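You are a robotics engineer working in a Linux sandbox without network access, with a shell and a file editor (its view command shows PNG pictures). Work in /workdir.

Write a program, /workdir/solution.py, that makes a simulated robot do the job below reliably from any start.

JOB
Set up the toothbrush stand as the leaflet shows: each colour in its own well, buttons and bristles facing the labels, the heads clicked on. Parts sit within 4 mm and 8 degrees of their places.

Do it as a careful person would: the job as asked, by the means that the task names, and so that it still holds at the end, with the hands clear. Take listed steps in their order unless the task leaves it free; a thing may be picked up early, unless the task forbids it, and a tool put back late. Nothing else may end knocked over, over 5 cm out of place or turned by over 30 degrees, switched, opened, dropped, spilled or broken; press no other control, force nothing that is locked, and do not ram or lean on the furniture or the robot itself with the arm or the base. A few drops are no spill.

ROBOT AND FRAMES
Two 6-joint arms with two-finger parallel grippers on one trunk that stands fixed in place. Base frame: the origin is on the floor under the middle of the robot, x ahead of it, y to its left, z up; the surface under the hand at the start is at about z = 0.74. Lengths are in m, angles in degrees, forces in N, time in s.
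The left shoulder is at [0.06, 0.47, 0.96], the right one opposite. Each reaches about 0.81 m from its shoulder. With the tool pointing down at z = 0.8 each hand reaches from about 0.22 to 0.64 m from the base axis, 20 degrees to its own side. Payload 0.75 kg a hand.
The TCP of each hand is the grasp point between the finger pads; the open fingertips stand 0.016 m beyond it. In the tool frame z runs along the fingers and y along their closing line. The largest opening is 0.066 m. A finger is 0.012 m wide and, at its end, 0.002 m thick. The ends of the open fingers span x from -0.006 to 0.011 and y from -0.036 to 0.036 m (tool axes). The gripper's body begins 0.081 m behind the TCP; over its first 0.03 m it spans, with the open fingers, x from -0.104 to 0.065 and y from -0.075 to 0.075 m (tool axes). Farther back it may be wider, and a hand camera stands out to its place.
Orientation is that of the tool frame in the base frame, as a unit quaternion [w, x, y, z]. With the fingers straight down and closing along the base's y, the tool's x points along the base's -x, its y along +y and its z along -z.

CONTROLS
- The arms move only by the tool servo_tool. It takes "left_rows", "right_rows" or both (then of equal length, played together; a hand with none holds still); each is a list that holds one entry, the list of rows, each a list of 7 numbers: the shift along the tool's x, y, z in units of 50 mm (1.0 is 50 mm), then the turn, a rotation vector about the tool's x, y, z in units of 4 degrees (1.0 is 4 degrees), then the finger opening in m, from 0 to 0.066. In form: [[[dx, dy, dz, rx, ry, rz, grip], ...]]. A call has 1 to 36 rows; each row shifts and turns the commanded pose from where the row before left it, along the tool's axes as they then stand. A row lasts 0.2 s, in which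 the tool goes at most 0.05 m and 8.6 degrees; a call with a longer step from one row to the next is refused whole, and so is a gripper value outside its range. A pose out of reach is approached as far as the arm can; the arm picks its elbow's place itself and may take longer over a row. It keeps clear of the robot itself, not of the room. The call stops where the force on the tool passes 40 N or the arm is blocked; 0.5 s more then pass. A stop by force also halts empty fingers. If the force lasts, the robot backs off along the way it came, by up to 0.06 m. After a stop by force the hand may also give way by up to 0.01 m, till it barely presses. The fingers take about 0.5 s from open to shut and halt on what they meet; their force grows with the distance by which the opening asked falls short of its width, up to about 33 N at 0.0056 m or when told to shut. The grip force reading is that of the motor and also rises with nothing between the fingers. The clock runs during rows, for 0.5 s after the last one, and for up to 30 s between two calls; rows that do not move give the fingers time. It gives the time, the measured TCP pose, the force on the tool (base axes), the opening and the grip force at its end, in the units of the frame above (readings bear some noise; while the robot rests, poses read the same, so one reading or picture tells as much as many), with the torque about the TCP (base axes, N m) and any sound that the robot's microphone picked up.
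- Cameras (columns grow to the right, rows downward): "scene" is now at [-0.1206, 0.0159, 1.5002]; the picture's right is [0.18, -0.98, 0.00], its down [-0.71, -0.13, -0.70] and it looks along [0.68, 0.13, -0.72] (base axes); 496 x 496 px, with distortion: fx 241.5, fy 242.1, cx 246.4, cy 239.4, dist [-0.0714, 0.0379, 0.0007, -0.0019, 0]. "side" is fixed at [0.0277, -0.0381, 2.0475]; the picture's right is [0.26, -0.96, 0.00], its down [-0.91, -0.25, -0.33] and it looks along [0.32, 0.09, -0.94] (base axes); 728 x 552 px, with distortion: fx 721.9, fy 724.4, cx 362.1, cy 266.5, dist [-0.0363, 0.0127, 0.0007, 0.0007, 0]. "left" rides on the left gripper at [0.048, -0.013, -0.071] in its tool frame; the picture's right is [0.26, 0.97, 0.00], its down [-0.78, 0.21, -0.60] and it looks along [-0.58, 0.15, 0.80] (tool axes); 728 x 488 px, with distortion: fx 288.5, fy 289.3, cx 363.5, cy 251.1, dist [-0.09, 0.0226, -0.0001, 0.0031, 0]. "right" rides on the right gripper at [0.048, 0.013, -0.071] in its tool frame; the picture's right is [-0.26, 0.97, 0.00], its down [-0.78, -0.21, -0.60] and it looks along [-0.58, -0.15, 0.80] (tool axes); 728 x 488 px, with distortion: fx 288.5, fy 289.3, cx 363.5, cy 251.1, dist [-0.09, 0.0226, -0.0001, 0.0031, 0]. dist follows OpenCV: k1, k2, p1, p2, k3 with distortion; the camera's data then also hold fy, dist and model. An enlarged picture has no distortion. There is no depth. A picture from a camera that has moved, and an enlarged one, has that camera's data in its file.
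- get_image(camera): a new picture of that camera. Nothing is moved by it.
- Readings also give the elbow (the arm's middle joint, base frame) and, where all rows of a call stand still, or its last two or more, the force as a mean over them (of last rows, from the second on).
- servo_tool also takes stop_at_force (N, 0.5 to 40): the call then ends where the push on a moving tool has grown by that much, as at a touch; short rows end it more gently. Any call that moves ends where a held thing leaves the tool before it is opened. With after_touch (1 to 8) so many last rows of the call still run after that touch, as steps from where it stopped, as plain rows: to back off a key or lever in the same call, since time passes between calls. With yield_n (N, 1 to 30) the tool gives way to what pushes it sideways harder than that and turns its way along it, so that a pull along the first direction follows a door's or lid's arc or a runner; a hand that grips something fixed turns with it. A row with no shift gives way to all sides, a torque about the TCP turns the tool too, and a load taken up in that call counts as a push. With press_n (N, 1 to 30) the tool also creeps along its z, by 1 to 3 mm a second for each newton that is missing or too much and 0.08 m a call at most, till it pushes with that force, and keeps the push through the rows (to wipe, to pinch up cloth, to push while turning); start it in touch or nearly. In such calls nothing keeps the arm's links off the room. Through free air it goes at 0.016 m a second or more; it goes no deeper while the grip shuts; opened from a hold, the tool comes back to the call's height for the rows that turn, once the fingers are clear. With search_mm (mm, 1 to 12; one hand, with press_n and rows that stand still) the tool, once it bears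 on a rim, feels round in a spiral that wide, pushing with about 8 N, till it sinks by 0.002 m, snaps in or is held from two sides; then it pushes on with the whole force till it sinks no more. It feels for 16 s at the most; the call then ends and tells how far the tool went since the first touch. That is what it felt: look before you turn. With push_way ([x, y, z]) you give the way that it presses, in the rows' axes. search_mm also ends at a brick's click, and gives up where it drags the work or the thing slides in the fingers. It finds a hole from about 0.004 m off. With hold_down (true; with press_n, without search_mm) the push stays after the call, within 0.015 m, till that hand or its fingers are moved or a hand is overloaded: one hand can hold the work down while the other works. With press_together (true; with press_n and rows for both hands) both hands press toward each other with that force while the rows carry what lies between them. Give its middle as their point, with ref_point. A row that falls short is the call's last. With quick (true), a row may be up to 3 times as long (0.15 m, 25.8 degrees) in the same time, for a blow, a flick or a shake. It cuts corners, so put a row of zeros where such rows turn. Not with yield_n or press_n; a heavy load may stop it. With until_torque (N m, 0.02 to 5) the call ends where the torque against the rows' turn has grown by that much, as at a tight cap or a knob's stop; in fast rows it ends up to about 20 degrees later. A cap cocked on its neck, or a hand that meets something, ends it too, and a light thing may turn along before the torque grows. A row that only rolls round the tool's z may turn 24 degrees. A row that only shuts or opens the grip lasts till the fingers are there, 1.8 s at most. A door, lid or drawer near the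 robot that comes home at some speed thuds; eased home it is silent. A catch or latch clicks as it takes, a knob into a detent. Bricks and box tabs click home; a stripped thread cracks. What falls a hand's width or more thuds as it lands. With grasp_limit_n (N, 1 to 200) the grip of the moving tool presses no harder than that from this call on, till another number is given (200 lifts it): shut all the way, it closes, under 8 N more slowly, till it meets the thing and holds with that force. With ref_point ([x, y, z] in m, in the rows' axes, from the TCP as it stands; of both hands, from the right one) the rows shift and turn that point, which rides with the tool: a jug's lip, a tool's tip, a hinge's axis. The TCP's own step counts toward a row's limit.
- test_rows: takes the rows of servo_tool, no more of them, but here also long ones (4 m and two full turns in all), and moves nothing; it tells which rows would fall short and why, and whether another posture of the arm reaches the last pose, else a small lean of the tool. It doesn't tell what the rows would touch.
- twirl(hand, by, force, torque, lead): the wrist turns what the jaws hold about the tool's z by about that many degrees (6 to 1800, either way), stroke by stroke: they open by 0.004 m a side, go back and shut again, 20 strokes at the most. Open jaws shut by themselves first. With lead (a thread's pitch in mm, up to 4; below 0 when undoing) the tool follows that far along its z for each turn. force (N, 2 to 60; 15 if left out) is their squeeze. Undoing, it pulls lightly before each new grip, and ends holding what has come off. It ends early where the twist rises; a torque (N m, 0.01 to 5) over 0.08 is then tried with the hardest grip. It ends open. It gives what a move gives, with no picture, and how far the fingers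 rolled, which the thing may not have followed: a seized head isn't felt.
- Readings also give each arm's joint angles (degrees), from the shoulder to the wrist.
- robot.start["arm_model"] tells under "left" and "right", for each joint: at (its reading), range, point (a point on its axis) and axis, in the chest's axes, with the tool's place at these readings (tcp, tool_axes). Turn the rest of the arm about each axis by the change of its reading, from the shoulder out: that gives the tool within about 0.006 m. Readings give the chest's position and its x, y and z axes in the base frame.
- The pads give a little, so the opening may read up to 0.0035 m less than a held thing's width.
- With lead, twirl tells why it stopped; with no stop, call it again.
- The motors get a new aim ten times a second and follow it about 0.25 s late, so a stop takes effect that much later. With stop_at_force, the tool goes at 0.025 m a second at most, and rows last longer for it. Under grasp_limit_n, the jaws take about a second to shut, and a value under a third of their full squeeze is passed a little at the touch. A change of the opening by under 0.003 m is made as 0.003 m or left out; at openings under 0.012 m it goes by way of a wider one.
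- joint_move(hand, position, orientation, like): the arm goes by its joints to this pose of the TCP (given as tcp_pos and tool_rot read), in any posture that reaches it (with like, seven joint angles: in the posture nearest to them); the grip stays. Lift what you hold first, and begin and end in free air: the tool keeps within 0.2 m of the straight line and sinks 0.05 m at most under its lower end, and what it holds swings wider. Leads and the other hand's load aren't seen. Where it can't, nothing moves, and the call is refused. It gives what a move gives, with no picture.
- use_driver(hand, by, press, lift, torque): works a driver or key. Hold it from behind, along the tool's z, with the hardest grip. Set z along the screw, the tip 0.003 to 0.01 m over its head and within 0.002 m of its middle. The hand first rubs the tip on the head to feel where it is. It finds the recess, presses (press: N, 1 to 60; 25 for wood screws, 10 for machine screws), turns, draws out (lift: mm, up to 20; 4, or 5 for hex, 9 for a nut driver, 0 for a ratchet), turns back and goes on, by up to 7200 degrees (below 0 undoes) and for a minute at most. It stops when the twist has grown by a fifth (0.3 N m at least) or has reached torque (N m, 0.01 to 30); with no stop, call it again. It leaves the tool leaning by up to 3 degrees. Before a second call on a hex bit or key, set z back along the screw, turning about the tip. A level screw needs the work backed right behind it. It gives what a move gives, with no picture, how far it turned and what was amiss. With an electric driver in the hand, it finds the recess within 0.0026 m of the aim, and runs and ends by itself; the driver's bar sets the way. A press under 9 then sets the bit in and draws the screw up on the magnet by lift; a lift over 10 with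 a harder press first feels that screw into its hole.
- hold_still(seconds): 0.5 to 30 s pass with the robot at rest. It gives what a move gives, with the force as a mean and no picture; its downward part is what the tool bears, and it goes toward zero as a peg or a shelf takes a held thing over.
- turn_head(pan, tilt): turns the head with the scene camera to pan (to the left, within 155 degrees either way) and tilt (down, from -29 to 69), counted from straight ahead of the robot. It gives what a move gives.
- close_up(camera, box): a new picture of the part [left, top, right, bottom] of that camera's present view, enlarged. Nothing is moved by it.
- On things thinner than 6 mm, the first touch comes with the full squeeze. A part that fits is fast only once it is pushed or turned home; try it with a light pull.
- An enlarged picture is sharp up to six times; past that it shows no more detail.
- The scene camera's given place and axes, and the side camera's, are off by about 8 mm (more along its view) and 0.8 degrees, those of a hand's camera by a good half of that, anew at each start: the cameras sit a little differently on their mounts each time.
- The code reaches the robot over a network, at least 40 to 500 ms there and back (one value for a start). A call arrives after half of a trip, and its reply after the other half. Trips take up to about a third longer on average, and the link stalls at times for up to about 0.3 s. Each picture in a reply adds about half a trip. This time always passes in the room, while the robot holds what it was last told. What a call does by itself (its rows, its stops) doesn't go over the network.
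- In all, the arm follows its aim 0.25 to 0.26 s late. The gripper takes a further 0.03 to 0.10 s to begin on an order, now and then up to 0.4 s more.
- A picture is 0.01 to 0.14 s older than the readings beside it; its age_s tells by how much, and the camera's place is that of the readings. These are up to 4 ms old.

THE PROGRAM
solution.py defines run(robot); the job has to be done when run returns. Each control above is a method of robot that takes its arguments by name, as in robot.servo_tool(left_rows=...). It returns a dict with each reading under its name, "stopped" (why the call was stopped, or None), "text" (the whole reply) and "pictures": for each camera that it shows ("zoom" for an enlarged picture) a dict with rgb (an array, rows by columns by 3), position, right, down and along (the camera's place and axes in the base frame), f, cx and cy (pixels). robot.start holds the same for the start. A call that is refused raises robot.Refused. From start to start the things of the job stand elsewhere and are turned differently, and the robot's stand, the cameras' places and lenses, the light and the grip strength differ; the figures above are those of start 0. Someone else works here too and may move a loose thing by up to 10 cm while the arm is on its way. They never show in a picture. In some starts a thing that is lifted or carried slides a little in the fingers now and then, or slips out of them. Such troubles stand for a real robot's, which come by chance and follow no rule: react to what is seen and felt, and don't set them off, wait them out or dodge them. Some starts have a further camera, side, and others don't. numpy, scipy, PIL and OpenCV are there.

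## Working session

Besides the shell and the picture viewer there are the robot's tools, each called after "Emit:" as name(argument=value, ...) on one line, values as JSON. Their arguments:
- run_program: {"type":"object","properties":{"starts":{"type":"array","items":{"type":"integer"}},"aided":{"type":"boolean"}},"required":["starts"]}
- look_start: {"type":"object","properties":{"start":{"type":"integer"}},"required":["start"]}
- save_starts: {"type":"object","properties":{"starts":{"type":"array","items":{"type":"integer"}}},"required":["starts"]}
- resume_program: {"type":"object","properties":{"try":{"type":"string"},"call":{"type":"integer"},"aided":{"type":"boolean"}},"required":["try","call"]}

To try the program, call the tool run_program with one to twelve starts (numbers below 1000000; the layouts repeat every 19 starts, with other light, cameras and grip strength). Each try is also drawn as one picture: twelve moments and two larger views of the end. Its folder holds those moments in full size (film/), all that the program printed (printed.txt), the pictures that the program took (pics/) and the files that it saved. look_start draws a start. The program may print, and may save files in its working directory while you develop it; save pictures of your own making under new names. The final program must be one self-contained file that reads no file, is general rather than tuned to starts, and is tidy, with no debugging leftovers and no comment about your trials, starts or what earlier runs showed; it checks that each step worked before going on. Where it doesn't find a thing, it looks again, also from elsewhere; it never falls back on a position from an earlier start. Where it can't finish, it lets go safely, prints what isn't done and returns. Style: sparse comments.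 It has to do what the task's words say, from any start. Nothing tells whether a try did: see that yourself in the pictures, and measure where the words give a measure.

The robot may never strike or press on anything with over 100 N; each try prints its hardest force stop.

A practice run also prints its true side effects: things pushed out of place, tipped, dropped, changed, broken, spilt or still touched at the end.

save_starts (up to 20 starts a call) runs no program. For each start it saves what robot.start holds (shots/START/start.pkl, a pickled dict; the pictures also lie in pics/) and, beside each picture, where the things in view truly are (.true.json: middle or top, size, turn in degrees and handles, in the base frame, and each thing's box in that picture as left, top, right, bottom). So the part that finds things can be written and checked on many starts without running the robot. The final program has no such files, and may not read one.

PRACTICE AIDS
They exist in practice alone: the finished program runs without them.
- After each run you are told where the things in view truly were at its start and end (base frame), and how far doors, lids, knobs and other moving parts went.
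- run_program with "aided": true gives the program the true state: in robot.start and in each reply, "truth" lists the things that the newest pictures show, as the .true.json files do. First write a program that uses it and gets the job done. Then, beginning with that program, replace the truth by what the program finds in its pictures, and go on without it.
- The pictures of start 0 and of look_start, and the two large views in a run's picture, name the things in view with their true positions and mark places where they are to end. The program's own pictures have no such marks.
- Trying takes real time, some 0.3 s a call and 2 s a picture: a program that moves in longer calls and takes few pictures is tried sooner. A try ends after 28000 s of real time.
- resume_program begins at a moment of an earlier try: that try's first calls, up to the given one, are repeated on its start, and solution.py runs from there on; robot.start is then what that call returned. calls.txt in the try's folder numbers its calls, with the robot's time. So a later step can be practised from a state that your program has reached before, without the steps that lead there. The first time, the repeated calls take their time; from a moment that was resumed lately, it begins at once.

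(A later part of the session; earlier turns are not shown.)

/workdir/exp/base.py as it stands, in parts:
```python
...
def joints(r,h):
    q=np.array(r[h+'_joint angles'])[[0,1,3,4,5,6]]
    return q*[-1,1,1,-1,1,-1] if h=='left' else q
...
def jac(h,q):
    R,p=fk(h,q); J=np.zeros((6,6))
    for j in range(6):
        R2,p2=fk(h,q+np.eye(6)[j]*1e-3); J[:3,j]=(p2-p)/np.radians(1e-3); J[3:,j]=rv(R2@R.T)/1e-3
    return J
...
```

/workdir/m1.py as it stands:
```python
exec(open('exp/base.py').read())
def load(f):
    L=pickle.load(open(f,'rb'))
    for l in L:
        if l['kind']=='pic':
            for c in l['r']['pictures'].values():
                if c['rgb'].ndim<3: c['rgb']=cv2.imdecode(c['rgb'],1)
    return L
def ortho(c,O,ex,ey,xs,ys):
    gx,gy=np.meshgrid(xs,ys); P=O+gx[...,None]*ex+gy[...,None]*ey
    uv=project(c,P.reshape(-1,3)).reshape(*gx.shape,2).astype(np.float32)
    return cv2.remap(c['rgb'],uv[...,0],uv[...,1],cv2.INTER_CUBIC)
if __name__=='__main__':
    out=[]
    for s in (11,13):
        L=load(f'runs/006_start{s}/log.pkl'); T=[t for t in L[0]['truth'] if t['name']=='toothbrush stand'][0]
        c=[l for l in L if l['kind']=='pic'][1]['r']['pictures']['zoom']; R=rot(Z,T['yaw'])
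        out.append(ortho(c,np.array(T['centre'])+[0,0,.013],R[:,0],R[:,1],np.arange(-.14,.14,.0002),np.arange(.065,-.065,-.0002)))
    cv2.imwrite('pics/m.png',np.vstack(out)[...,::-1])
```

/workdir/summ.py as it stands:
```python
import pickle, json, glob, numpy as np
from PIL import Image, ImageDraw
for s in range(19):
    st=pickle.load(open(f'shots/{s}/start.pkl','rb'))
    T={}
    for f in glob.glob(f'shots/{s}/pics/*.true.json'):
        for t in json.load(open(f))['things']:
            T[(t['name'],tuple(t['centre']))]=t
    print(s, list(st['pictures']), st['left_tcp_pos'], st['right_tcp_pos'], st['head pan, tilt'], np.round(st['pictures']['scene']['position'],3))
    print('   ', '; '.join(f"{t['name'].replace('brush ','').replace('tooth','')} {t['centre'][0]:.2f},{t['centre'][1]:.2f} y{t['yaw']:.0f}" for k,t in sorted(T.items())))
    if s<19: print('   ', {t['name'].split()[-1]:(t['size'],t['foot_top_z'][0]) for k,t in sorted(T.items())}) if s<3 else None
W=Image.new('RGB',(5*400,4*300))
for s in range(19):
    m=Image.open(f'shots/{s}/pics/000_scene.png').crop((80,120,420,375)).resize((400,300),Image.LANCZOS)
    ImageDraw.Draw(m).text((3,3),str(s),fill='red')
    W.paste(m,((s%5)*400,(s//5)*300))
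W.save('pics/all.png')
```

```bash
cd /workdir && python3 summ.py && ls start0/pics shots/0/pics && python3 -c "
import json;d=json.load(open('shots/0/pics/000_scene.true.json'));print(json.dumps(d)[:2500])"
```

```text
0 ['scene', 'right', 'left', 'side'] [0.3505, 0.0475, 0.9564] [0.4334, -0.3068, 0.9943] [10.4, 45.9] [-0.121  0.016  1.5  ]
    blue handle 0.36,0.44 y-138; blue ring 0.51,0.05 y4; head 0.31,-0.13 y-68; head 0.33,-0.17 y-68; head 0.34,-0.21 y-68; hood 0.44,-0.10 y-41; hood 0.51,-0.23 y-9; hood 0.60,-0.14 y-1; green handle 0.36,0.33 y-55; green ring 0.51,0.19 y-84; peg block 0.33,-0.17 y-68; pink handle 0.58,0.25 y-60; pink ring 0.48,0.14 y-134; sand timer 0.49,-0.01 y127; stand 0.36,0.07 y-67; stand leaflet 0.74,0.16 y-93
    {'handle': ([0.028, 0.028, 0.182], 0.74), 'ring': ([0.022, 0.022, 0.009], 0.74), 'head': ([0.014, 0.016, 0.072], 0.75), 'hood': ([0.028, 0.028, 0.09], 0.74), 'block': ([0.14, 0.044, 0.02], 0.74), 'timer': ([0.024, 0.024, 0.082], 0.74), 'stand': ([0.224, 0.08, 0.026], 0.74), 'leaflet': ([0.42, 0.193, 0.265], 0.74)}
1 ['scene', 'right', 'left', 'side'] [0.3334, 0.1182, 0.9847] [0.4099, -0.211, 0.9994] [8.1, 57.2] [-0.132  0.011  1.484]
    blue handle 0.53,0.31 y-98; blue ring 0.51,0.17 y17; head 0.36,-0.09 y-76; head 0.37,-0.13 y-76; head 0.39,-0.17 y-76; hood 0.26,-0.10 y2; hood 0.54,-0.03 y-81; hood 0.57,-0.21 y-47; green handle 0.62,0.20 y-84; green ring 0.40,0.48 y94; peg block 0.38,-0.13 y-76; pink handle 0.47,0.34 y-94; pink ring 0.43,0.37 y-40; sand timer 0.34,0.14 y-153; stand 0.42,0.10 y-94
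    {'handle': ([0.028, 0.028, 0.182], 0.74), 'ring': ([0.022, 0.022, 0.009], 0.74), 'head': ([0.014, 0.016, 0.072], 0.75), 'hood': ([0.028, 0.028, 0.09], 0.74), 'block': ([0.14, 0.044, 0.02], 0.74), 'timer': ([0.024, 0.024, 0.082], 0.74), 'stand': ([0.224, 0.08, 0.026], 0.74)}
2 ['scene', 'right', 'left', 'side'] [0.3692, 0.1966, 1.0326] [0.3326, -0.1228, 1.054] [8.6, 48.4] [-0.122  0.013  1.496]
    blue handle 0.48,0.34 y-73; blue ring 0.36,0.12 y2; head 0.50,-0.10 y-93; head 0.50,-0.05 y-93; head 0.50,-0.01 y-93; hood 0.30,0.09 y-68; hood 0.30,0.17 y172; hood 0.58,-0.20 y164; green handle 0.64,0.23 y-74; green ring 0.27,0.29 y121; peg block 0.50,-0.05 y-93; pink handle 0.64,0.35 y-82; pink ring 0.59,0.36 y-148; sand timer 0.50,-0.23 y128; stand 0.50,0.17 y112
    {'handle': ([0.028, 0.028, 0.182], 0.74), 'ring': ([0.022, 0.022, 0.009], 0.74), 'head': ([0.014, 0.016, 0.072], 0.75), 'hood': ([0.028, 0.028, 0.09], 0.74), 'block': ([0.14, 0.044, 0.02], 0.74), 'timer': ([0.024, 0.024, 0.082], 0.74), 'stand': ([0.224, 0.08, 0.026], 0.74)}
3 ['scene', 'right', 'left', 'side'] [0.335, 0.2504, 1.0533] [0.3489, -0.0596, 1.0174] [13.7, 57.9] [-0.135  0.018  1.483]
    blue handle 0.54,0.36 y-114; blue ring 0.24,0.24 y-93; head 0.30,-0.05 y-88; head 0.30,-0.09 y-88; head 0.30,-0.14 y-88; hood 0.35,0.08 y-5; hood 0.50,-0.18 y96; hood 0.52,0.13 y-69; green handle 0.48,0.33 y-61; green ring 0.39,0.49 y-79; peg block 0.30,-0.09 y-88; pink handle 0.39,0.40 y-88; pink ring 0.30,0.31 y177; sand timer 0.26,0.07 y-114; stand 0.44,0.22 y-175; stand leaflet 0.71,0.04 y-93
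4 ['scene', 'right', 'left', 'side'] [0.3457, 0.077, 1.0407] [0.3496, -0.229, 1.0657] [4.8, 44.1] [-0.117  0.008  1.502]
    blue handle 0.43,0.43 y-124; blue ring 0.40,0.08 y-164; head 0.37,-0.10 y-65; head 0.39,-0.14 y-65; head 0.40,-0.18 y-65; hood 0.23,-0.12 y-40; hood 0.50,-0.31 y-92; hood 0.59,-0.10 y81; green handle 0.40,0.21 y-99; green ring 0.38,0.39 y-124; peg block 0.39,-0.14 y-65; pink handle 0.35,0.28 y-113; pink ring 0.32,0.38 y56; sand timer 0.34,0.04 y-47; stand 0.51,0.07 y-112
5 ['scene', 'right', 'left', 'side'] [0.3621, 0.2095, 1.0411] [0.2776, -0.0839, 1.0641] [19.1, 49.0] [-0.127  0.028  1.496]
    blue handle 0.49,0.47 y-79; blue ring 0.28,0.29 y108; head 0.58,-0.06 y-95; head 0.58,-0.01 y-95; head 0.58,0.03 y-95; hood 0.46,-0.15 y21; hood 0.57,-0.16 y-44; hood 0.66,0.09 y-13; green handle 0.52,0.30 y-81; green ring 0.57,0.43 y-56; peg block 0.58,-0.01 y-95; pink handle 0.52,0.39 y-71; pink ring 0.41,0.36 y-16; sand timer 0.51,0.08 y93; stand 0.47,0.19 y161
6 ['scene', 'right', 'left', 'side'] [0.3011, 0.1871, 1.0868] [0.3293, -0.1302, 1.0255] [10.2, 55.3] [-0.13   0.014  1.487]
    blue handle 0.45,0.43 y-127; blue ring 0.55,0.25 y-74; head 0.41,0.03 y-65; head 0.43,-0.01 y-65; head 0.45,-0.06 y-65; hood 0.22,0.03 y8; hood 0.28,0.02 y112; hood 0.54,-0.16 y62; green handle 0.44,0.27 y-106; green ring 0.49,0.28 y86; peg block 0.43,-0.01 y-65; pink handle 0.55,0.31 y-55; pink ring 0.35,0.31 y-142; sand timer 0.36,0.16 y117; stand 0.52,0.15 y4
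7 ['scene', 'right', 'left', 'side'] [0.3243, 0.1429, 1.0402] [0.3707, -0.1935, 0.9874] [9.7, 46.5] [-0.121  0.015  1.499]
    blue handle 0.53,0.39 y-82; blue ring 0.51,0.32 y116; head 0.46,-0.20 y-92; head 0.46,-0.15 y-92; head 0.46,-0.11 y-92; hood 0.28,-0.14 y135; hood 0.47,0.08 y-162; hood 0.49,-0.01 y107; green handle 0.48,0.26 y-86; green ring 0.49,0.13 y62; peg block 0.46,-0.15 y-92; pink handle 0.40,0.27 y-44; pink ring 0.42,0.35 y-169; sand timer 0.40,0.14 y91; stand 0.58,0.15 y-83
8 ['scene', 'right', 'left', 'side'] [0.3321, 0.1236, 1.027] [0.3208, -0.1511, 1.0549] [-2.6, 54.1] [-0.127 -0.004  1.487]
    blue handle 0.66,0.33 y-141; blue ring 0.34,0.19 y-141; head 0.48,-0.11 y-88; head 0.49,-0.16 y-88; head 0.49,-0.20 y-88; hood 0.28,-0.01 y-22; hood 0.34,-0.10 y-3; hood 0.53,0.16 y66; green handle 0.40,0.23 y-52; green ring 0.55,0.34 y145; peg block 0.49,-0.16 y-88; pink handle 0.59,0.26 y-70; pink ring 0.38,0.12 y-20; sand timer 0.28,-0.18 y-172; stand 0.53,0.03 y156
9 ['scene', 'right', 'left', 'side'] [0.4223, 0.2587, 1.0068] [0.3388, -0.1022, 0.9988] [8.4, 46.6] [-0.121  0.013  1.499]
    blue handle 0.64,0.51 y-113; blue ring 0.35,0.37 y178; head 0.39,-0.02 y-66; head 0.41,-0.06 y-66; head 0.42,-0.10 y-66; hood 0.40,0.13 y105; hood 0.40,0.05 y-180; hood 0.66,0.10 y62; green handle 0.54,0.35 y-61; green ring 0.59,0.44 y-49; peg block 0.41,-0.06 y-66; pink handle 0.46,0.39 y-100; pink ring 0.46,0.64 y-72; sand timer 0.39,0.26 y50; stand 0.54,0.18 y109; stand leaflet 0.79,0.26 y-91
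10 ['scene', 'right', 'left', 'side'] [0.3768, 0.1806, 1.0086] [0.3253, -0.1391, 0.9978] [19.9, 52.7] [-0.131  0.028  1.49 ]
    blue handle 0.47,0.48 y-102; blue ring 0.42,0.07 y-66; head 0.42,-0.08 y-109; head 0.43,-0.03 y-109; head 0.45,0.01 y-109; hood 0.36,-0.15 y178; hood 0.52,-0.08 y-126; hood 0.57,0.06 y-51; green handle 0.55,0.36 y-61; green ring 0.51,0.29 y3; peg block 0.43,-0.04 y-109; pink handle 0.40,0.38 y-59; pink ring 0.50,0.56 y86; sand timer 0.63,-0.15 y-62; stand 0.34,0.23 y-62; stand leaflet 0.74,0.17 y-82
11 ['scene', 'right', 'left', 'side'] [0.3564, 0.2196, 1.0611] [0.3227, -0.146, 1.0451] [13.9, 51.9] [-0.128  0.02   1.491]
    blue handle 0.48,0.52 y-123; blue ring 0.48,0.06 y2; head 0.44,-0.12 y-108; head 0.46,-0.08 y-108; head 0.47,-0.04 y-108; hood 0.32,-0.14 y107; hood 0.60,0.14 y29; hood 0.60,-0.04 y89; green handle 0.51,0.27 y-79; green ring 0.54,0.39 y-111; peg block 0.46,-0.08 y-108; pink handle 0.47,0.43 y-111; pink ring 0.53,0.18 y28; sand timer 0.49,0.12 y-110; stand 0.39,0.14 y-103
12 ['scene', 'right', 'left', 'side'] [0.3453, 0.0784, 1.0254] [0.3838, -0.2675, 1.0565] [-0.7, 60.7] [-1.36e-01 -1.00e-03  1.48e+00]
    blue handle 0.55,0.33 y-110; blue ring 0.29,-0.02 y-122; head 0.43,-0.13 y-99; head 0.44,-0.08 y-99; head 0.44,-0.04 y-99; hood 0.37,-0.13 y0; hood 0.52,-0.11 y-18; hood 0.52,-0.25 y-93; green handle 0.41,0.23 y-81; green ring 0.26,0.21 y13; peg block 0.44,-0.08 y-99; pink handle 0.41,0.30 y-58; pink ring 0.22,0.26 y77; sand timer 0.24,-0.03 y-68; stand 0.43,0.11 y165; stand leaflet 0.69,0.07 y-87
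13 ['scene', 'right', 'left', 'side'] [0.3222, 0.1471, 1.0471] [0.3352, -0.1146, 1.0166] [18.4, 46.8] [-0.124  0.028  1.499]
    blue handle 0.57,0.48 y-75; blue ring 0.36,0.30 y4; head 0.27,-0.10 y-116; head 0.29,-0.06 y-116; head 0.31,-0.02 y-116; hood 0.27,0.24 y35; hood 0.42,-0.05 y-128; hood 0.45,-0.23 y-3; green handle 0.42,0.33 y-113; green ring 0.35,0.48 y77; peg block 0.29,-0.06 y-116; pink handle 0.57,0.37 y-50; pink ring 0.43,0.28 y-106; sand timer 0.35,0.08 y138; stand 0.53,0.11 y-70
14 ['scene', 'right', 'left', 'side'] [0.4299, 0.364, 1.065] [0.2832, -0.0613, 1.0651] [7.7, 56.6] [-0.132  0.01   1.485]
    blue handle 0.36,0.39 y-89; blue ring 0.48,-0.04 y-145; head 0.34,-0.07 y-52; head 0.37,-0.11 y-52; head 0.40,-0.15 y-52; hood 0.46,0.01 y67; hood 0.47,0.23 y-134; hood 0.55,0.29 y-91; green handle 0.47,0.29 y-108; green ring 0.44,0.47 y-54; peg block 0.37,-0.11 y-52; pink handle 0.41,0.32 y-106; pink ring 0.59,0.47 y-153; sand timer 0.56,-0.14 y121; stand 0.41,0.12 y169
15 ['scene', 'right', 'left', 'side'] [0.3711, 0.1926, 1.0005] [0.3275, -0.135, 1.0233] [2.9, 40.9] [-0.115  0.005  1.508]
    blue handle 0.67,0.34 y-108; blue ring 0.42,0.06 y-59; head 0.29,-0.04 y-50; head 0.32,-0.08 y-50; head 0.35,-0.11 y-50; hood 0.44,-0.21 y145; hood 0.47,0.05 y7; hood 0.49,-0.14 y40; green handle 0.57,0.12 y-69; green ring 0.30,0.29 y39; peg block 0.32,-0.08 y-50; pink handle 0.64,0.28 y-65; pink ring 0.53,0.27 y177; sand timer 0.57,-0.17 y-145; stand 0.41,0.21 y-74
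16 ['scene', 'right', 'left', 'side'] [0.331, 0.1266, 1.0265] [0.3169, -0.1583, 1.0611] [15.3, 52.9] [-0.129  0.021  1.49 ]
    blue handle 0.51,0.34 y-133; blue ring 0.36,0.34 y97; head 0.26,-0.02 y-82; head 0.27,-0.06 y-82; head 0.28,-0.10 y-82; hood 0.33,-0.18 y18; hood 0.47,0.14 y-87; hood 0.53,0.13 y87; green handle 0.38,0.19 y-48; green ring 0.35,0.49 y172; peg block 0.27,-0.06 y-82; pink handle 0.55,0.23 y-105; pink ring 0.42,0.37 y133; sand timer 0.45,0.20 y-47; stand 0.49,-0.10 y122; stand leaflet 0.71,0.08 y-91
17 ['scene', 'right', 'left', 'side'] [0.3547, 0.2223, 1.0677] [0.2844, -0.0565, 1.0621] [19.6, 46.4] [-0.125  0.029  1.499]
    blue handle 0.47,0.50 y-121; blue ring 0.34,0.51 y51; head 0.46,0.07 y-85; head 0.46,0.03 y-85; head 0.47,-0.02 y-85; hood 0.27,-0.05 y-44; hood 0.32,0.01 y-3; hood 0.56,-0.02 y-12; green handle 0.40,0.42 y-95; green ring 0.31,0.12 y-56; peg block 0.46,0.03 y-85; pink handle 0.54,0.46 y-41; pink ring 0.41,0.48 y-15; sand timer 0.40,-0.07 y16; stand 0.47,0.24 y21
18 ['scene', 'right', 'left', 'side'] [0.3187, 0.1539, 1.0659] [0.3465, -0.0715, 1.0154] [1.0, 44.0] [-0.117  0.002  1.503]
    blue handle 0.48,0.34 y-128; blue ring 0.48,0.28 y-124; head 0.37,-0.16 y-126; head 0.39,-0.13 y-126; head 0.42,-0.09 y-126; hood 0.28,0.06 y-51; hood 0.51,0.11 y128; hood 0.58,0.16 y51; green handle 0.49,0.19 y-101; green ring 0.55,0.28 y125; peg block 0.40,-0.13 y-126; pink handle 0.36,0.32 y-61; pink ring 0.50,0.47 y-80; sand timer 0.54,-0.18 y-78; stand 0.38,0.09 y-88
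shots/0/pics:
000_left.json
000_left.png
000_left.true.json
000_right.json
000_right.png
000_right.true.json
000_scene.json
000_scene.png
000_scene.true.json
000_side.json
000_side.png
000_side.true.json

start0/pics:
000_left.json
000_left.png
000_right.json
000_right.png
000_scene.json
000_scene.png
000_side.json
000_side.png
{"time_s": 0.0, "things": [{"name": "toothbrush stand", "centre": [0.361, 0.069, 0.753], "size": [0.224, 0.08, 0.026], "yaw": -67.0, "tilt": 0, "foot_top_z": [0.74, 0.766], "box": [228, 275, 293, 308]}, {"name": "pink brush handle", "centre": [0.576, 0.253, 0.831], "size": [0.028, 0.028, 0.182], "yaw": -60.0, "tilt": 0, "foot_top_z": [0.74, 0.922], "box": [222, 229, 229, 246]}, {"name": "pink ring", "centre": [0.482, 0.138, 0.744], "size": [0.022, 0.022, 0.009], "yaw": -134.0, "tilt": 0, "foot_top_z": [0.74, 0.749], "box": [246, 262, 251, 267]}, {"name": "brush hood", "centre": [0.602, -0.142, 0.785], "size": [0.028, 0.028, 0.09], "yaw": -1.0, "tilt": 0, "foot_top_z": [0.74, 0.83], "box": [314, 234, 326, 254]}, {"name": "blue brush handle", "centre": [0.357, 0.442, 0.831], "size": [0.028, 0.028, 0.182], "yaw": -138.0, "tilt": 0, "foot_top_z": [0.74, 0.922], "box": [152, 256, 169, 282]}, {"name": "blue ring", "centre": [0.511, 0.052, 0.744], "size": [0.022, 0.022, 0.009], "yaw": 4.0, "tilt": 0, "foot_top_z": [0.74, 0.749]}, {"name": "brush hood", "centre": [0.443, -0.1, 0.785], "size": [0.028, 0.028, 0.09], "yaw": -41.0, "tilt": 0, "foot_top_z": [0.74, 0.83], "box": [303, 264, 316, 284]}, {"name": "green brush handle", "centre": [0.364, 0.325, 0.831], "size": [0.028, 0.028, 0.182], "yaw": -55.0, "tilt": 0, "foot_top_z": [0.74, 0.922], "box": [183, 250, 198, 285]}, {"name": "green ring", "centre": [0.508, 0.189, 0.744], "size": [0.022, 0.022, 0.009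], "yaw": -84.0, "tilt": 0, "foot_top_z": [0.74, 0.749]}, {"name": "brush hood", "centre": [0.513, -0.231, 0.785], "size": [0.028, 0.028, 0.09], "yaw": -9.0, "tilt": 0, "foot_top_z": [0.74, 0.83], "box": [337, 254, 351, 274]}, {"name": "sand timer", "centre": [0.486, -0.011, 0.781], "size": [0.024, 0.024, 0.082], "yaw": 127.0, "tilt": 0, "foot_top_z": [0.74, 0.822], "box": [282, 261, 289, 272]}, {"name": "brush head", "centre": [0.308, -0.129, 0.786], "size": [0.014, 0.016, 0.072], "yaw": -68.0, "tilt": 0, "foot_top_z": [0.75, 0.821], "box": [314, 301, 322, 315]}, {"name": "brush head", "centre": [0.325, -0.171, 0.786], "size": [0.014, 0.016, 0.072], "yaw": -68.0, "tilt": 0, "foot_top_z": [0.75, 0.821], "box": [325, 299, 336, 312]}, {"name": "brush head", "centre": [0.341, -0.213, 0.786], "size": [0.014, 0.016, 0.072], "yaw": -68.0, "tilt": 0, "foot_top_z": [0.75, 0.821], "box": [338, 297, 348, 309]}, {"name": "peg block", "centre": [0.326, -0.171, 0.75], "size": [0.14, 0.044, 0.02], "yaw": -68.0, "tilt": 0, "foot_
```

View /workdir/pics/all.png

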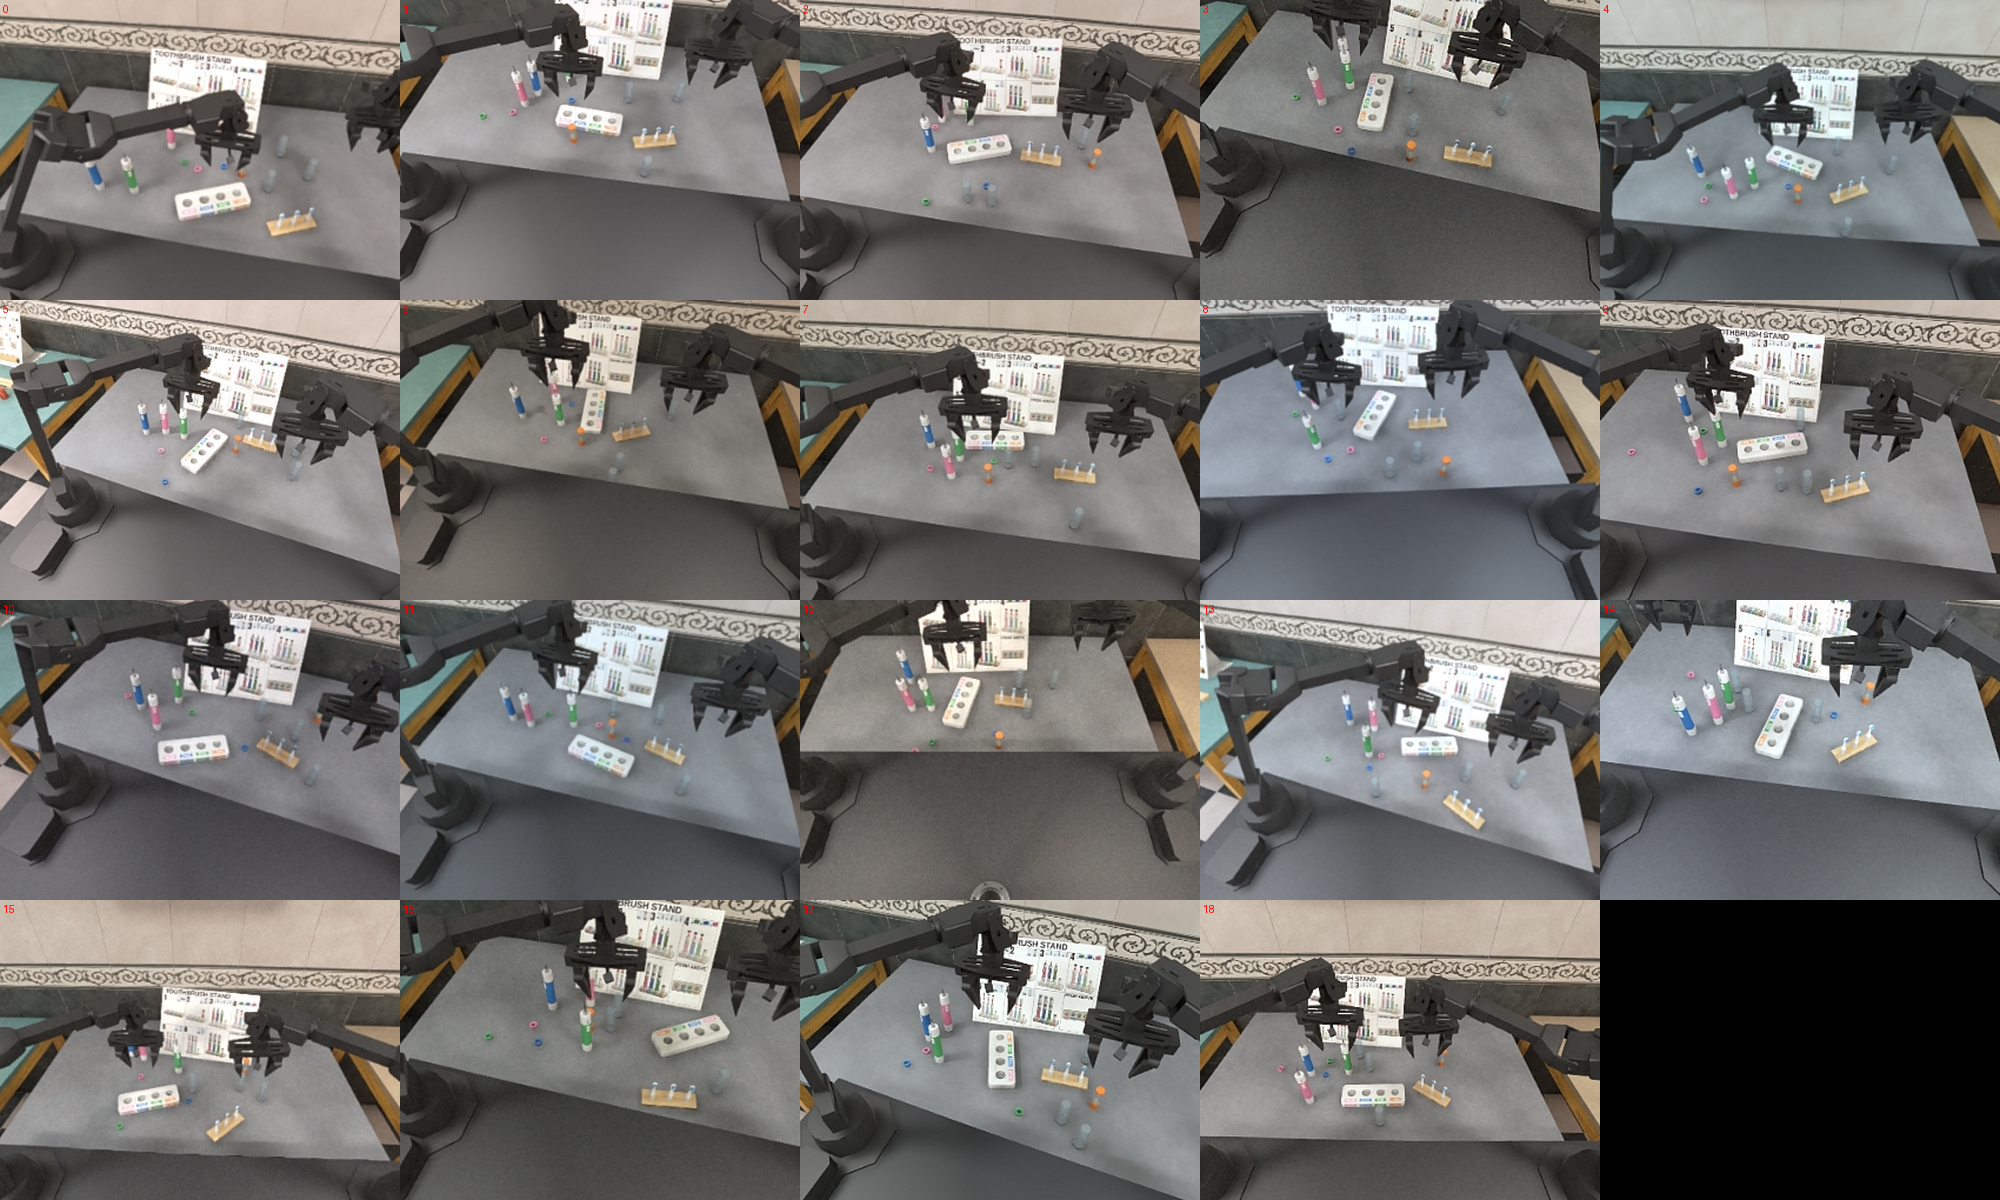

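View /workdir/start0/pics/000_side.png

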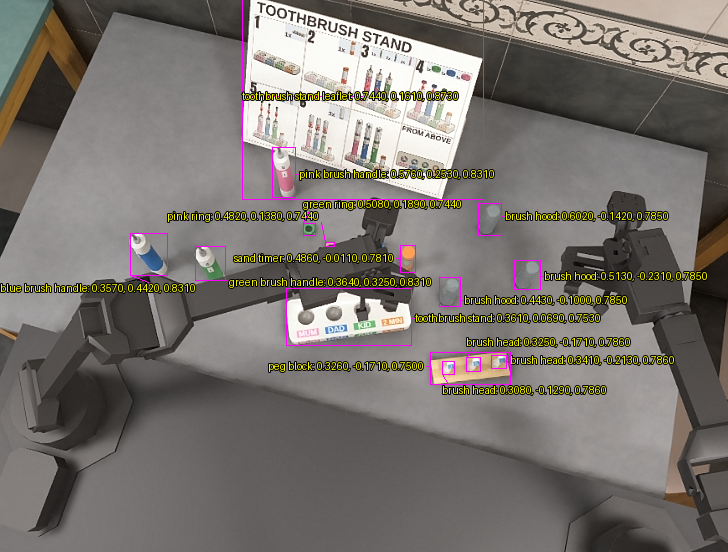

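```bash
cd /workdir && cat m6.py m3.py && ls pics runs/007_start0/pics runs/005_start0/pics && cat > k1.py <<'E'
exec(open('exp/base.py').read())
for st in (0,11,13):
  L=pickle.load(open(f'runs/006_start{st}/log.pkl','rb'))
  for h in ('left','right'):
    D=[];T=[]
    for e in L:
        if e['kind']=='move' and e['h']==h and 'q' in e:
            r=e['r']; q=joints(r,h); J=jac(h,q)
            D.append(np.radians(e['q']-q)); T.append(J.T@np.r_[r[h+'_force'],r[h+'_torque']])
    D,T=np.array(D),np.array(T)
    if len(D)<5: continue
    print(st,h,len(D))
    for j in range(6):
        A=np.c_[D[:,j],np.ones(len(D))]; x=np.linalg.lstsq(A,T[:,j],rcond=None)[0]
        print('  j',j,'k',x.round(2),'res',np.std(A@x-T[:,j]).round(3),'tau rng',T[:,j].min().round(2),T[:,j].max().round(2),'dq',np.degrees(D[:,j].min()).round(2),np.degrees(D[:,j].max()).round(2))
E
python3 k1.py
```

```text
from m1 import *
exec(open('exp/vis.py').read())
CAL={'left':([-1.5,.29,.14,3.46,-1.28,-.45],[.00151,-.00236,.00669,*np.radians([-.13,-.18,-.16])])}
import m3
def calib(s,h):
    import io,contextlib
    from scipy.optimize import least_squares
    rec=[x for x in m3.cal[s] if x['h']==h and x['f']['q']>.6]; TC=se3(*camtool(h))
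    Ws=[np.linalg.cholesky(np.linalg.inv(np.linalg.inv(x['f']['H']+np.eye(6))*2+np.diag([.0005]*3+[.001]*3)**2)).T for x in rec]
    def tc(Tr,p): T=Tr@inv(TC); return se3(*fk(h,ik(h,T[:3,:3],T[:3,3])+p[:6]*[2,.5,.5,2,2,2]))@TC@exp6(p[6:]*([.004]*3+[.006]*3))
    o=least_squares(lambda p:np.r_[np.concatenate([w@log6(inv(x['f']['T'])@inv(tc(x['Tr'],p))@x['W']) for x,w in zip(rec,Ws)]),p,(p[6:9]*4-[3.6,4.84,2.94])*(h=='right')*3],np.zeros(12))
    return lambda Tr: tc(Tr,o.x)
if __name__=='__main__':
    F={h:calib(0,h) for h in ('left','right')}
    L=[l for l in load('runs/005_start0/log.pkl') if l['kind']=='pic' and l['box'] is not None]
    out=[]
    for i,P,z0,z1 in ((4,[.486,-.011],-.005,.095),(5,[.576,.253],-.005,.095),(5,[.576,.253],.09,.19),(6,[.576,.253],.09,.19),(8,[.513,-.231],-.005,.095),(10,[.341,-.213],-.005,.095)):
        l=L[i]; c=dict(l['r']['pictures']['zoom']); T=F[l['cam']](camT(c)); c.update(position=T[:3,3],right=T[:3,0],down=T[:3,1],along=T[:3,2])
        O=np.r_[P,.74]; ex=np.cross(O-T[:3,3],Z); ex/=np.linalg.norm(ex)
        im=ortho(c,O,ex,Z,np.arange(-.02,.02,.000125),np.arange(z1,z0,-.000125))[:800,:320].copy(); im=np.clip(im*1.3,0,255).astype(np.uint8)
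        for z in np.arange(np.ceil(z0*200)/200,z1,.005):
            y=int(round((z1-z)/.000125)); cv2.line(im,(0,y),(12,y),(255,255,0)); cv2.line(im,(308,y),(320,y),(255,255,0))
            if round(z*1000)%10==0: cv2.putText(im,f'{z*1e3:.0f}',(14,y+4),0,.4,(255,255,0))
        for x in range(0,320,40): cv2.line(im,(x,790),(x,800),(255,255,0))
        out.append(im); print(l['tag'],T[:3,3]-O)
    cv2.imwrite('pics/m.png',np.hstack(out)[...,::-1])
from m1 import *
exec(open('exp/vis.py').read())
from scipy.optimize import least_squares
np.set_printoptions(precision=2)
cal=pickle.load(open('cal.pkl','rb'))
def grav(q):
    R=rot(Y,q[1]); e=R@np.array([.06,0,.3]); R2=R@rot(Y,q[2]); w=e+R2[:,2]*.3; R3=R2@rot(Z,q[3]); R4=R3@rot(Y,q[4]); R5=R4@rot(Z,q[5])
    ms=[(.79,R@np.array([.02,0,.2]),1),(.32,e+R2[:,2]*.1,2),(.41,e+R2[:,2]*.25,3),(.11,w+R4[:,2]*.05,4),(.6,w+R5@np.array([-.015,0,.11]),5)]
    ax=[Z,Y,Y,R2[:,2],R3[:,1],R4[:,2]]; pt=[0*Z,0*Z,e,w,w,w]
    return np.array([sum(ax[j]@np.cross(c-pt[j],-Z*9.81*m) for m,c,k in ms if k>=j) for j in range(6)])
def run(s,h,terms):
    rec=[x for x in cal[s] if x['h']==h and x['f']['q']>.6]
    C,c=camtool(h); TC=se3(C,c)
    for x in rec:
        x['qq']=ik(h,*[(x['Tr']@inv(TC))[:3,k] for k in (slice(0,3),3)]); x['g']=grav(x['qq']); x['Tt']=x['W']@inv(x['f']['T'])
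    def feats(x):
        F=[np.eye(6)*3]
        if 'g' in terms: F.append(np.diag(x['g']/[1,5,3,.5,.7,.1])[:,1:]*2)
        if 's' in terms: F.append(np.diag(np.tanh(x['g']/[1,.3,.2,.03,.05,.02]))[:,1:])
        if 'b' in terms: F.append(np.diag(np.sign(x['qc']-x['qp'])))
        if 'q' in terms: F.append(np.diag((x['qq']-[-40,0,100,0,50,0])/50)*1.5)
        return np.hstack(F)
    prev=np.zeros(6)
    for x in [x for x in cal[s] if x['h']==h]: x['qp']=prev; prev=x['qc']
    Fs=[feats(x) for x in rec]; n=Fs[0].shape[1]
    def errs(p):
        W=rec[0]['W']@exp6(np.r_[p[0:2]*.0004,0,0,0,p[2]*.005]); Cm=TC@exp6(p[3:9]*np.r_[[.003]*3,[.006]*3])
        return [log6(inv(x['f']['T'])@inv(se3(*fk(h,x['qq']+F@p[9:]))@Cm)@W) for x,F in zip(rec,Fs)]
    Ws=[np.linalg.cholesky(np.linalg.inv(np.linalg.inv(x['f']['H']+np.eye(6))*2+np.diag([.0005]*3+[.001]*3)**2)).T for x in rec]
    def res(p): return np.r_[np.concatenate([w@e for w,e in zip(Ws,errs(p))]),p]
    o=least_squares(res,np.zeros(9+n),loss='soft_l1',f_scale=2); E=np.array(errs(o.x)); p=o.x
    print(s,h,terms,len(rec),'rms mm',E[:,:3].std(0)*1e3,'deg',np.degrees(E[:,3:].std(0)),'cost',round(o.cost))
    print('     cam',p[3:6]*3,np.degrees(p[6:9]*.006),'off',p[9:15]*3,'rest',p[15:])
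    return rec,E
if __name__=='__main__':
    for s in cal:
        for t in ('','g','gs','gb','gq'): run(s,'left',t)
pics:
all.png
leaf.png
m.png

runs/005_start0/pics:
000_left.json
000_left.png
000_right.json
000_right.png
000_scene.json
000_scene.png
000_side.json
000_side.png
003_left.json
003_left.png
004_zoom.json
004_zoom.png
005_zoom.json
005_zoom.png
008_left.json
008_left.png
009_zoom.json
009_zoom.png
011_left.json
011_left.png
012_zoom.json
012_zoom.png
014_left.json
014_left.png
015_zoom.json
015_zoom.png
019_left.json
019_left.png
020_zoom.json
020_zoom.png
022_left.json
022_left.png
023_zoom.json
023_zoom.png
027_left.json
027_left.png
028_zoom.json
028_zoom.png
032_right.json
032_right.png
033_zoom.json
033_zoom.png
037_right.json
037_right.png
038_zoom.json
038_zoom.png
041_right.json
041_right.png
042_zoom.json
042_zoom.png
044_right.json
044_right.png
046_zoom.json
046_zoom.png

runs/007_start0/pics:
000_left.json
000_left.png
000_right.json
000_right.png
000_scene.json
000_scene.png
000_side.json
000_side.png
011_zoom.json
011_zoom.png
012_zoom.json
012_zoom.png
014_zoom.json
014_zoom.png
015_zoom.json
015_zoom.png
017_zoom.json
017_zoom.png
018_zoom.json
018_zoom.png
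021_zoom.json
021_zoom.png
022_zoom.json
022_zoom.png
024_zoom.json
024_zoom.png
025_zoom.json
025_zoom.png
027_zoom.json
027_zoom.png
028_zoom.json
028_zoom.png
038_zoom.json
038_zoom.png
039_zoom.json
039_zoom.png
041_zoom.json
041_zoom.png
042_zoom.json
042_zoom.png
045_zoom.json
045_zoom.png
046_zoom.json
046_zoom.png
048_zoom.json
048_zoom.png
049_zoom.json
049_zoom.png
051_zoom.json
051_zoom.png
052_zoom.json
052_zoom.png
055_zoom.json
055_zoom.png
056_zoom.json
056_zoom.png
060_right.json
060_right.png
061_zoom.json
061_zoom.png
063_right.json
063_right.png
064_zoom.json
064_zoom.png
0 left 42
  j 0 k [-16.74  -0.13] res 0.633 tau rng -1.41 0.88 dq -0.98 0.42
  j 1 k [33.57  0.69] res 1.132 tau rng -1.37 3.1 dq -1.19 1.27
  j 2 k [-361.46   -0.22] res 2.207 tau rng -5.0 5.9 dq -1.22 0.91
  j 3 k [-3.97  0.06] res 0.324 tau rng -0.65 0.84 dq -0.54 2.8
  j 4 k [239.83   1.02] res 1.966 tau rng -3.33 4.09 dq -0.81 0.68
  j 5 k [0.12 0.  ] res 0.036 tau rng -0.07 0.08 dq -2.01 0.58
0 right 16
  j 0 k [-7.03 -0.5 ] res 1.081 tau rng -2.74 1.07 dq -0.66 0.48
  j 1 k [81.08  1.53] res 1.426 tau rng -1.74 4.09 dq -1.91 1.58
  j 2 k [-314.81   -1.28] res 3.817 tau rng -6.65 6.99 dq -2.22 0.65
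  j 3 k [-4.   0.1] res 0.33 tau rng -0.45 0.72 dq -1.5 0.91
  j 4 k [199.26   0.33] res 3.861 tau rng -5.37 6.17 dq -0.61 1.13
  j 5 k [-0.93 -0.01] res 0.056 tau rng -0.09 0.08 dq -0.52 1.11
11 left 42
  j 0 k [-2.44 -0.1 ] res 0.613 tau rng -1.44 1.17 dq -0.68 0.86
  j 1 k [18.48  0.63] res 1.041 tau rng -2.03 2.82 dq -1.82 1.14
  j 2 k [-358.44   -0.88] res 2.149 tau rng -4.44 5.44 dq -1.27 0.8
  j 3 k [-3.81  0.09] res 0.33 tau rng -0.53 0.85 dq -0.69 2.1
  j 4 k [168.81  -0.2 ] res 1.97 tau rng -3.37 3.2 dq -0.91 0.83
  j 5 k [-0.28  0.  ] res 0.034 tau rng -0.07 0.07 dq -1.61 1.14
11 right 16
  j 0 k [30.9   0.15] res 1.207 tau rng -1.65 2.65 dq -0.43 0.88
  j 1 k [91.05  0.98] res 1.257 tau rng -1.67 4.13 dq -1.38 1.14
  j 2 k [-370.78   -1.46] res 2.553 tau rng -6.23 7.44 dq -2.06 0.53
  j 3 k [-1.37 -0.04] res 0.452 tau rng -0.97 0.75 dq -2.7 0.74
  j 4 k [293.81   0.35] res 2.775 tau rng -4.44 6.23 dq -0.6 1.1
  j 5 k [ 0.3 -0. ] res 0.039 tau rng -0.08 0.05 dq -0.5 2.61
13 left 42
  j 0 k [36.05 -0.12] res 1.068 tau rng -2.56 1.91 dq -0.62 0.4
  j 1 k [54.75  1.45] res 1.496 tau rng -2.53 4.3 dq -2.71 0.81
  j 2 k [-387.99    1.68] res 2.991 tau rng -6.46 7.54 dq -0.93 1.43
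  j 3 k [6.83 0.06] res 0.413 tau rng -0.7 0.91 dq -0.43 2.3
  j 4 k [216.32   1.62] res 3.289 tau rng -6.22 5.98 dq -1.12 0.43
  j 5 k [1.92 0.01] res 0.032 tau rng -0.1 0.05 dq -2.01 0.28
13 right 16
  j 0 k [28.42  0.39] res 1.222 tau rng -2.8 2.39 dq -0.6 0.68
  j 1 k [25.27  1.05] res 2.166 tau rng -3.57 4.61 dq -1.84 0.76
  j 2 k [-400.82    0.11] res 2.594 tau rng -5.22 7.44 dq -1.25 0.65
  j 3 k [-6.26 -0.22] res 0.393 tau rng -0.84 0.61 dq -2.4 1.22
  j 4 k [374.37   1.49] res 2.198 tau rng -3.56 6.17 dq -0.68 0.46
  j 5 k [-0.58  0.02] res 0.041 tau rng -0.05 0.1 dq -1.28 1.71
```

```bash
cd /workdir && cat mont.py m1.py && python3 mont.py pics/m.png 2 900 runs/007_start0/pics/061_zoom.png runs/007_start0/pics/064_zoom.png runs/007_start0/pics/011_zoom.png runs/007_start0/pics/021_zoom.png && python3 - <<'E'
import pickle
L=pickle.load(open('/workdir/runs/007_start0/log.pkl','rb'))
e=[e for e in L if e['kind']=='move'][5]
print(e['r']['text'])
E
```

```text
import sys
from PIL import Image, ImageDraw
out, cols, w = sys.argv[1], int(sys.argv[2]), int(sys.argv[3]); fs=sys.argv[4:]
ims=[]
for f in fs:
    m=Image.open(f).convert('RGB'); s=min(w/m.width, w*.8/m.height); m=m.resize((int(m.width*s),int(m.height*s)),Image.LANCZOS)
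    ImageDraw.Draw(m).text((3,3),f.split('/')[-1],fill='red'); ims.append(m)
h=max(m.height for m in ims)
W=Image.new('RGB',(cols*w,h*((len(ims)+cols-1)//cols)))
for i,m in enumerate(ims): W.paste(m,((i%cols)*w,(i//cols)*h))
W.save(out)
exec(open('exp/base.py').read())
def load(f):
    L=pickle.load(open(f,'rb'))
    for l in L:
        if l['kind']=='pic':
            for c in l['r']['pictures'].values():
                if c['rgb'].ndim<3: c['rgb']=cv2.imdecode(c['rgb'],1)
    return L
def ortho(c,O,ex,ey,xs,ys):
    gx,gy=np.meshgrid(xs,ys); P=O+gx[...,None]*ex+gy[...,None]*ey
    uv=project(c,P.reshape(-1,3)).reshape(*gx.shape,2).astype(np.float32)
    return cv2.remap(c['rgb'],uv[...,0],uv[...,1],cv2.INTER_CUBIC)
if __name__=='__main__':
    out=[]
    for s in (11,13):
        L=load(f'runs/006_start{s}/log.pkl'); T=[t for t in L[0]['truth'] if t['name']=='toothbrush stand'][0]
        c=[l for l in L if l['kind']=='pic'][1]['r']['pictures']['zoom']; R=rot(Z,T['yaw'])
        out.append(ortho(c,np.array(T['centre'])+[0,0,.013],R[:,0],R[:,1],np.arange(-.14,.14,.0002),np.arange(.065,-.065,-.0002)))
    cv2.imwrite('pics/m.png',np.vstack(out)[...,::-1])
time_s: 10.6
left_tcp_pos: [0.43, 0.5321, 1.3201]
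left_tool_rot: [0.664, -0.067, 0.743, 0.056]
left_force: [-4.2, 0.9, -6.5]
left_torque: [-0.03, -0.02, -0.05]
left_gripper_width: 0.066
left_gripper_force: 0.1
left_joint angles: [-9.0, -31.8, 0.0, 103.1, -2.4, 25.2, 2.5]
left_elbow: [-0.0461, 0.453, 1.2459]
right_tcp_pos: [0.4335, -0.3068, 0.9946]
right_tool_rot: [-0.005, 0.0, 1.0, 0.0]
right_force: [-0.5, -0.1, -0.1]
right_torque: [0.0, -0.16, -0.04]
right_gripper_width: 0.066
right_gripper_force: 0.1
right_joint angles: [23.5, 10.6, 0.0, 88.9, 0.2, 81.1, 23.4]
right_elbow: [0.164, -0.425, 1.2439]
left joints allow a turn about the tool's z of: [180.0, -170.0]
chest position: [0.0002, 0.0001, 0.9602]
chest axes: [[1.0, 0.0, 0.0], [0.0, 1.0, 0.0], [0.0, 0.0, 1.0]]
head pan, tilt: [10.4, 45.9]
```

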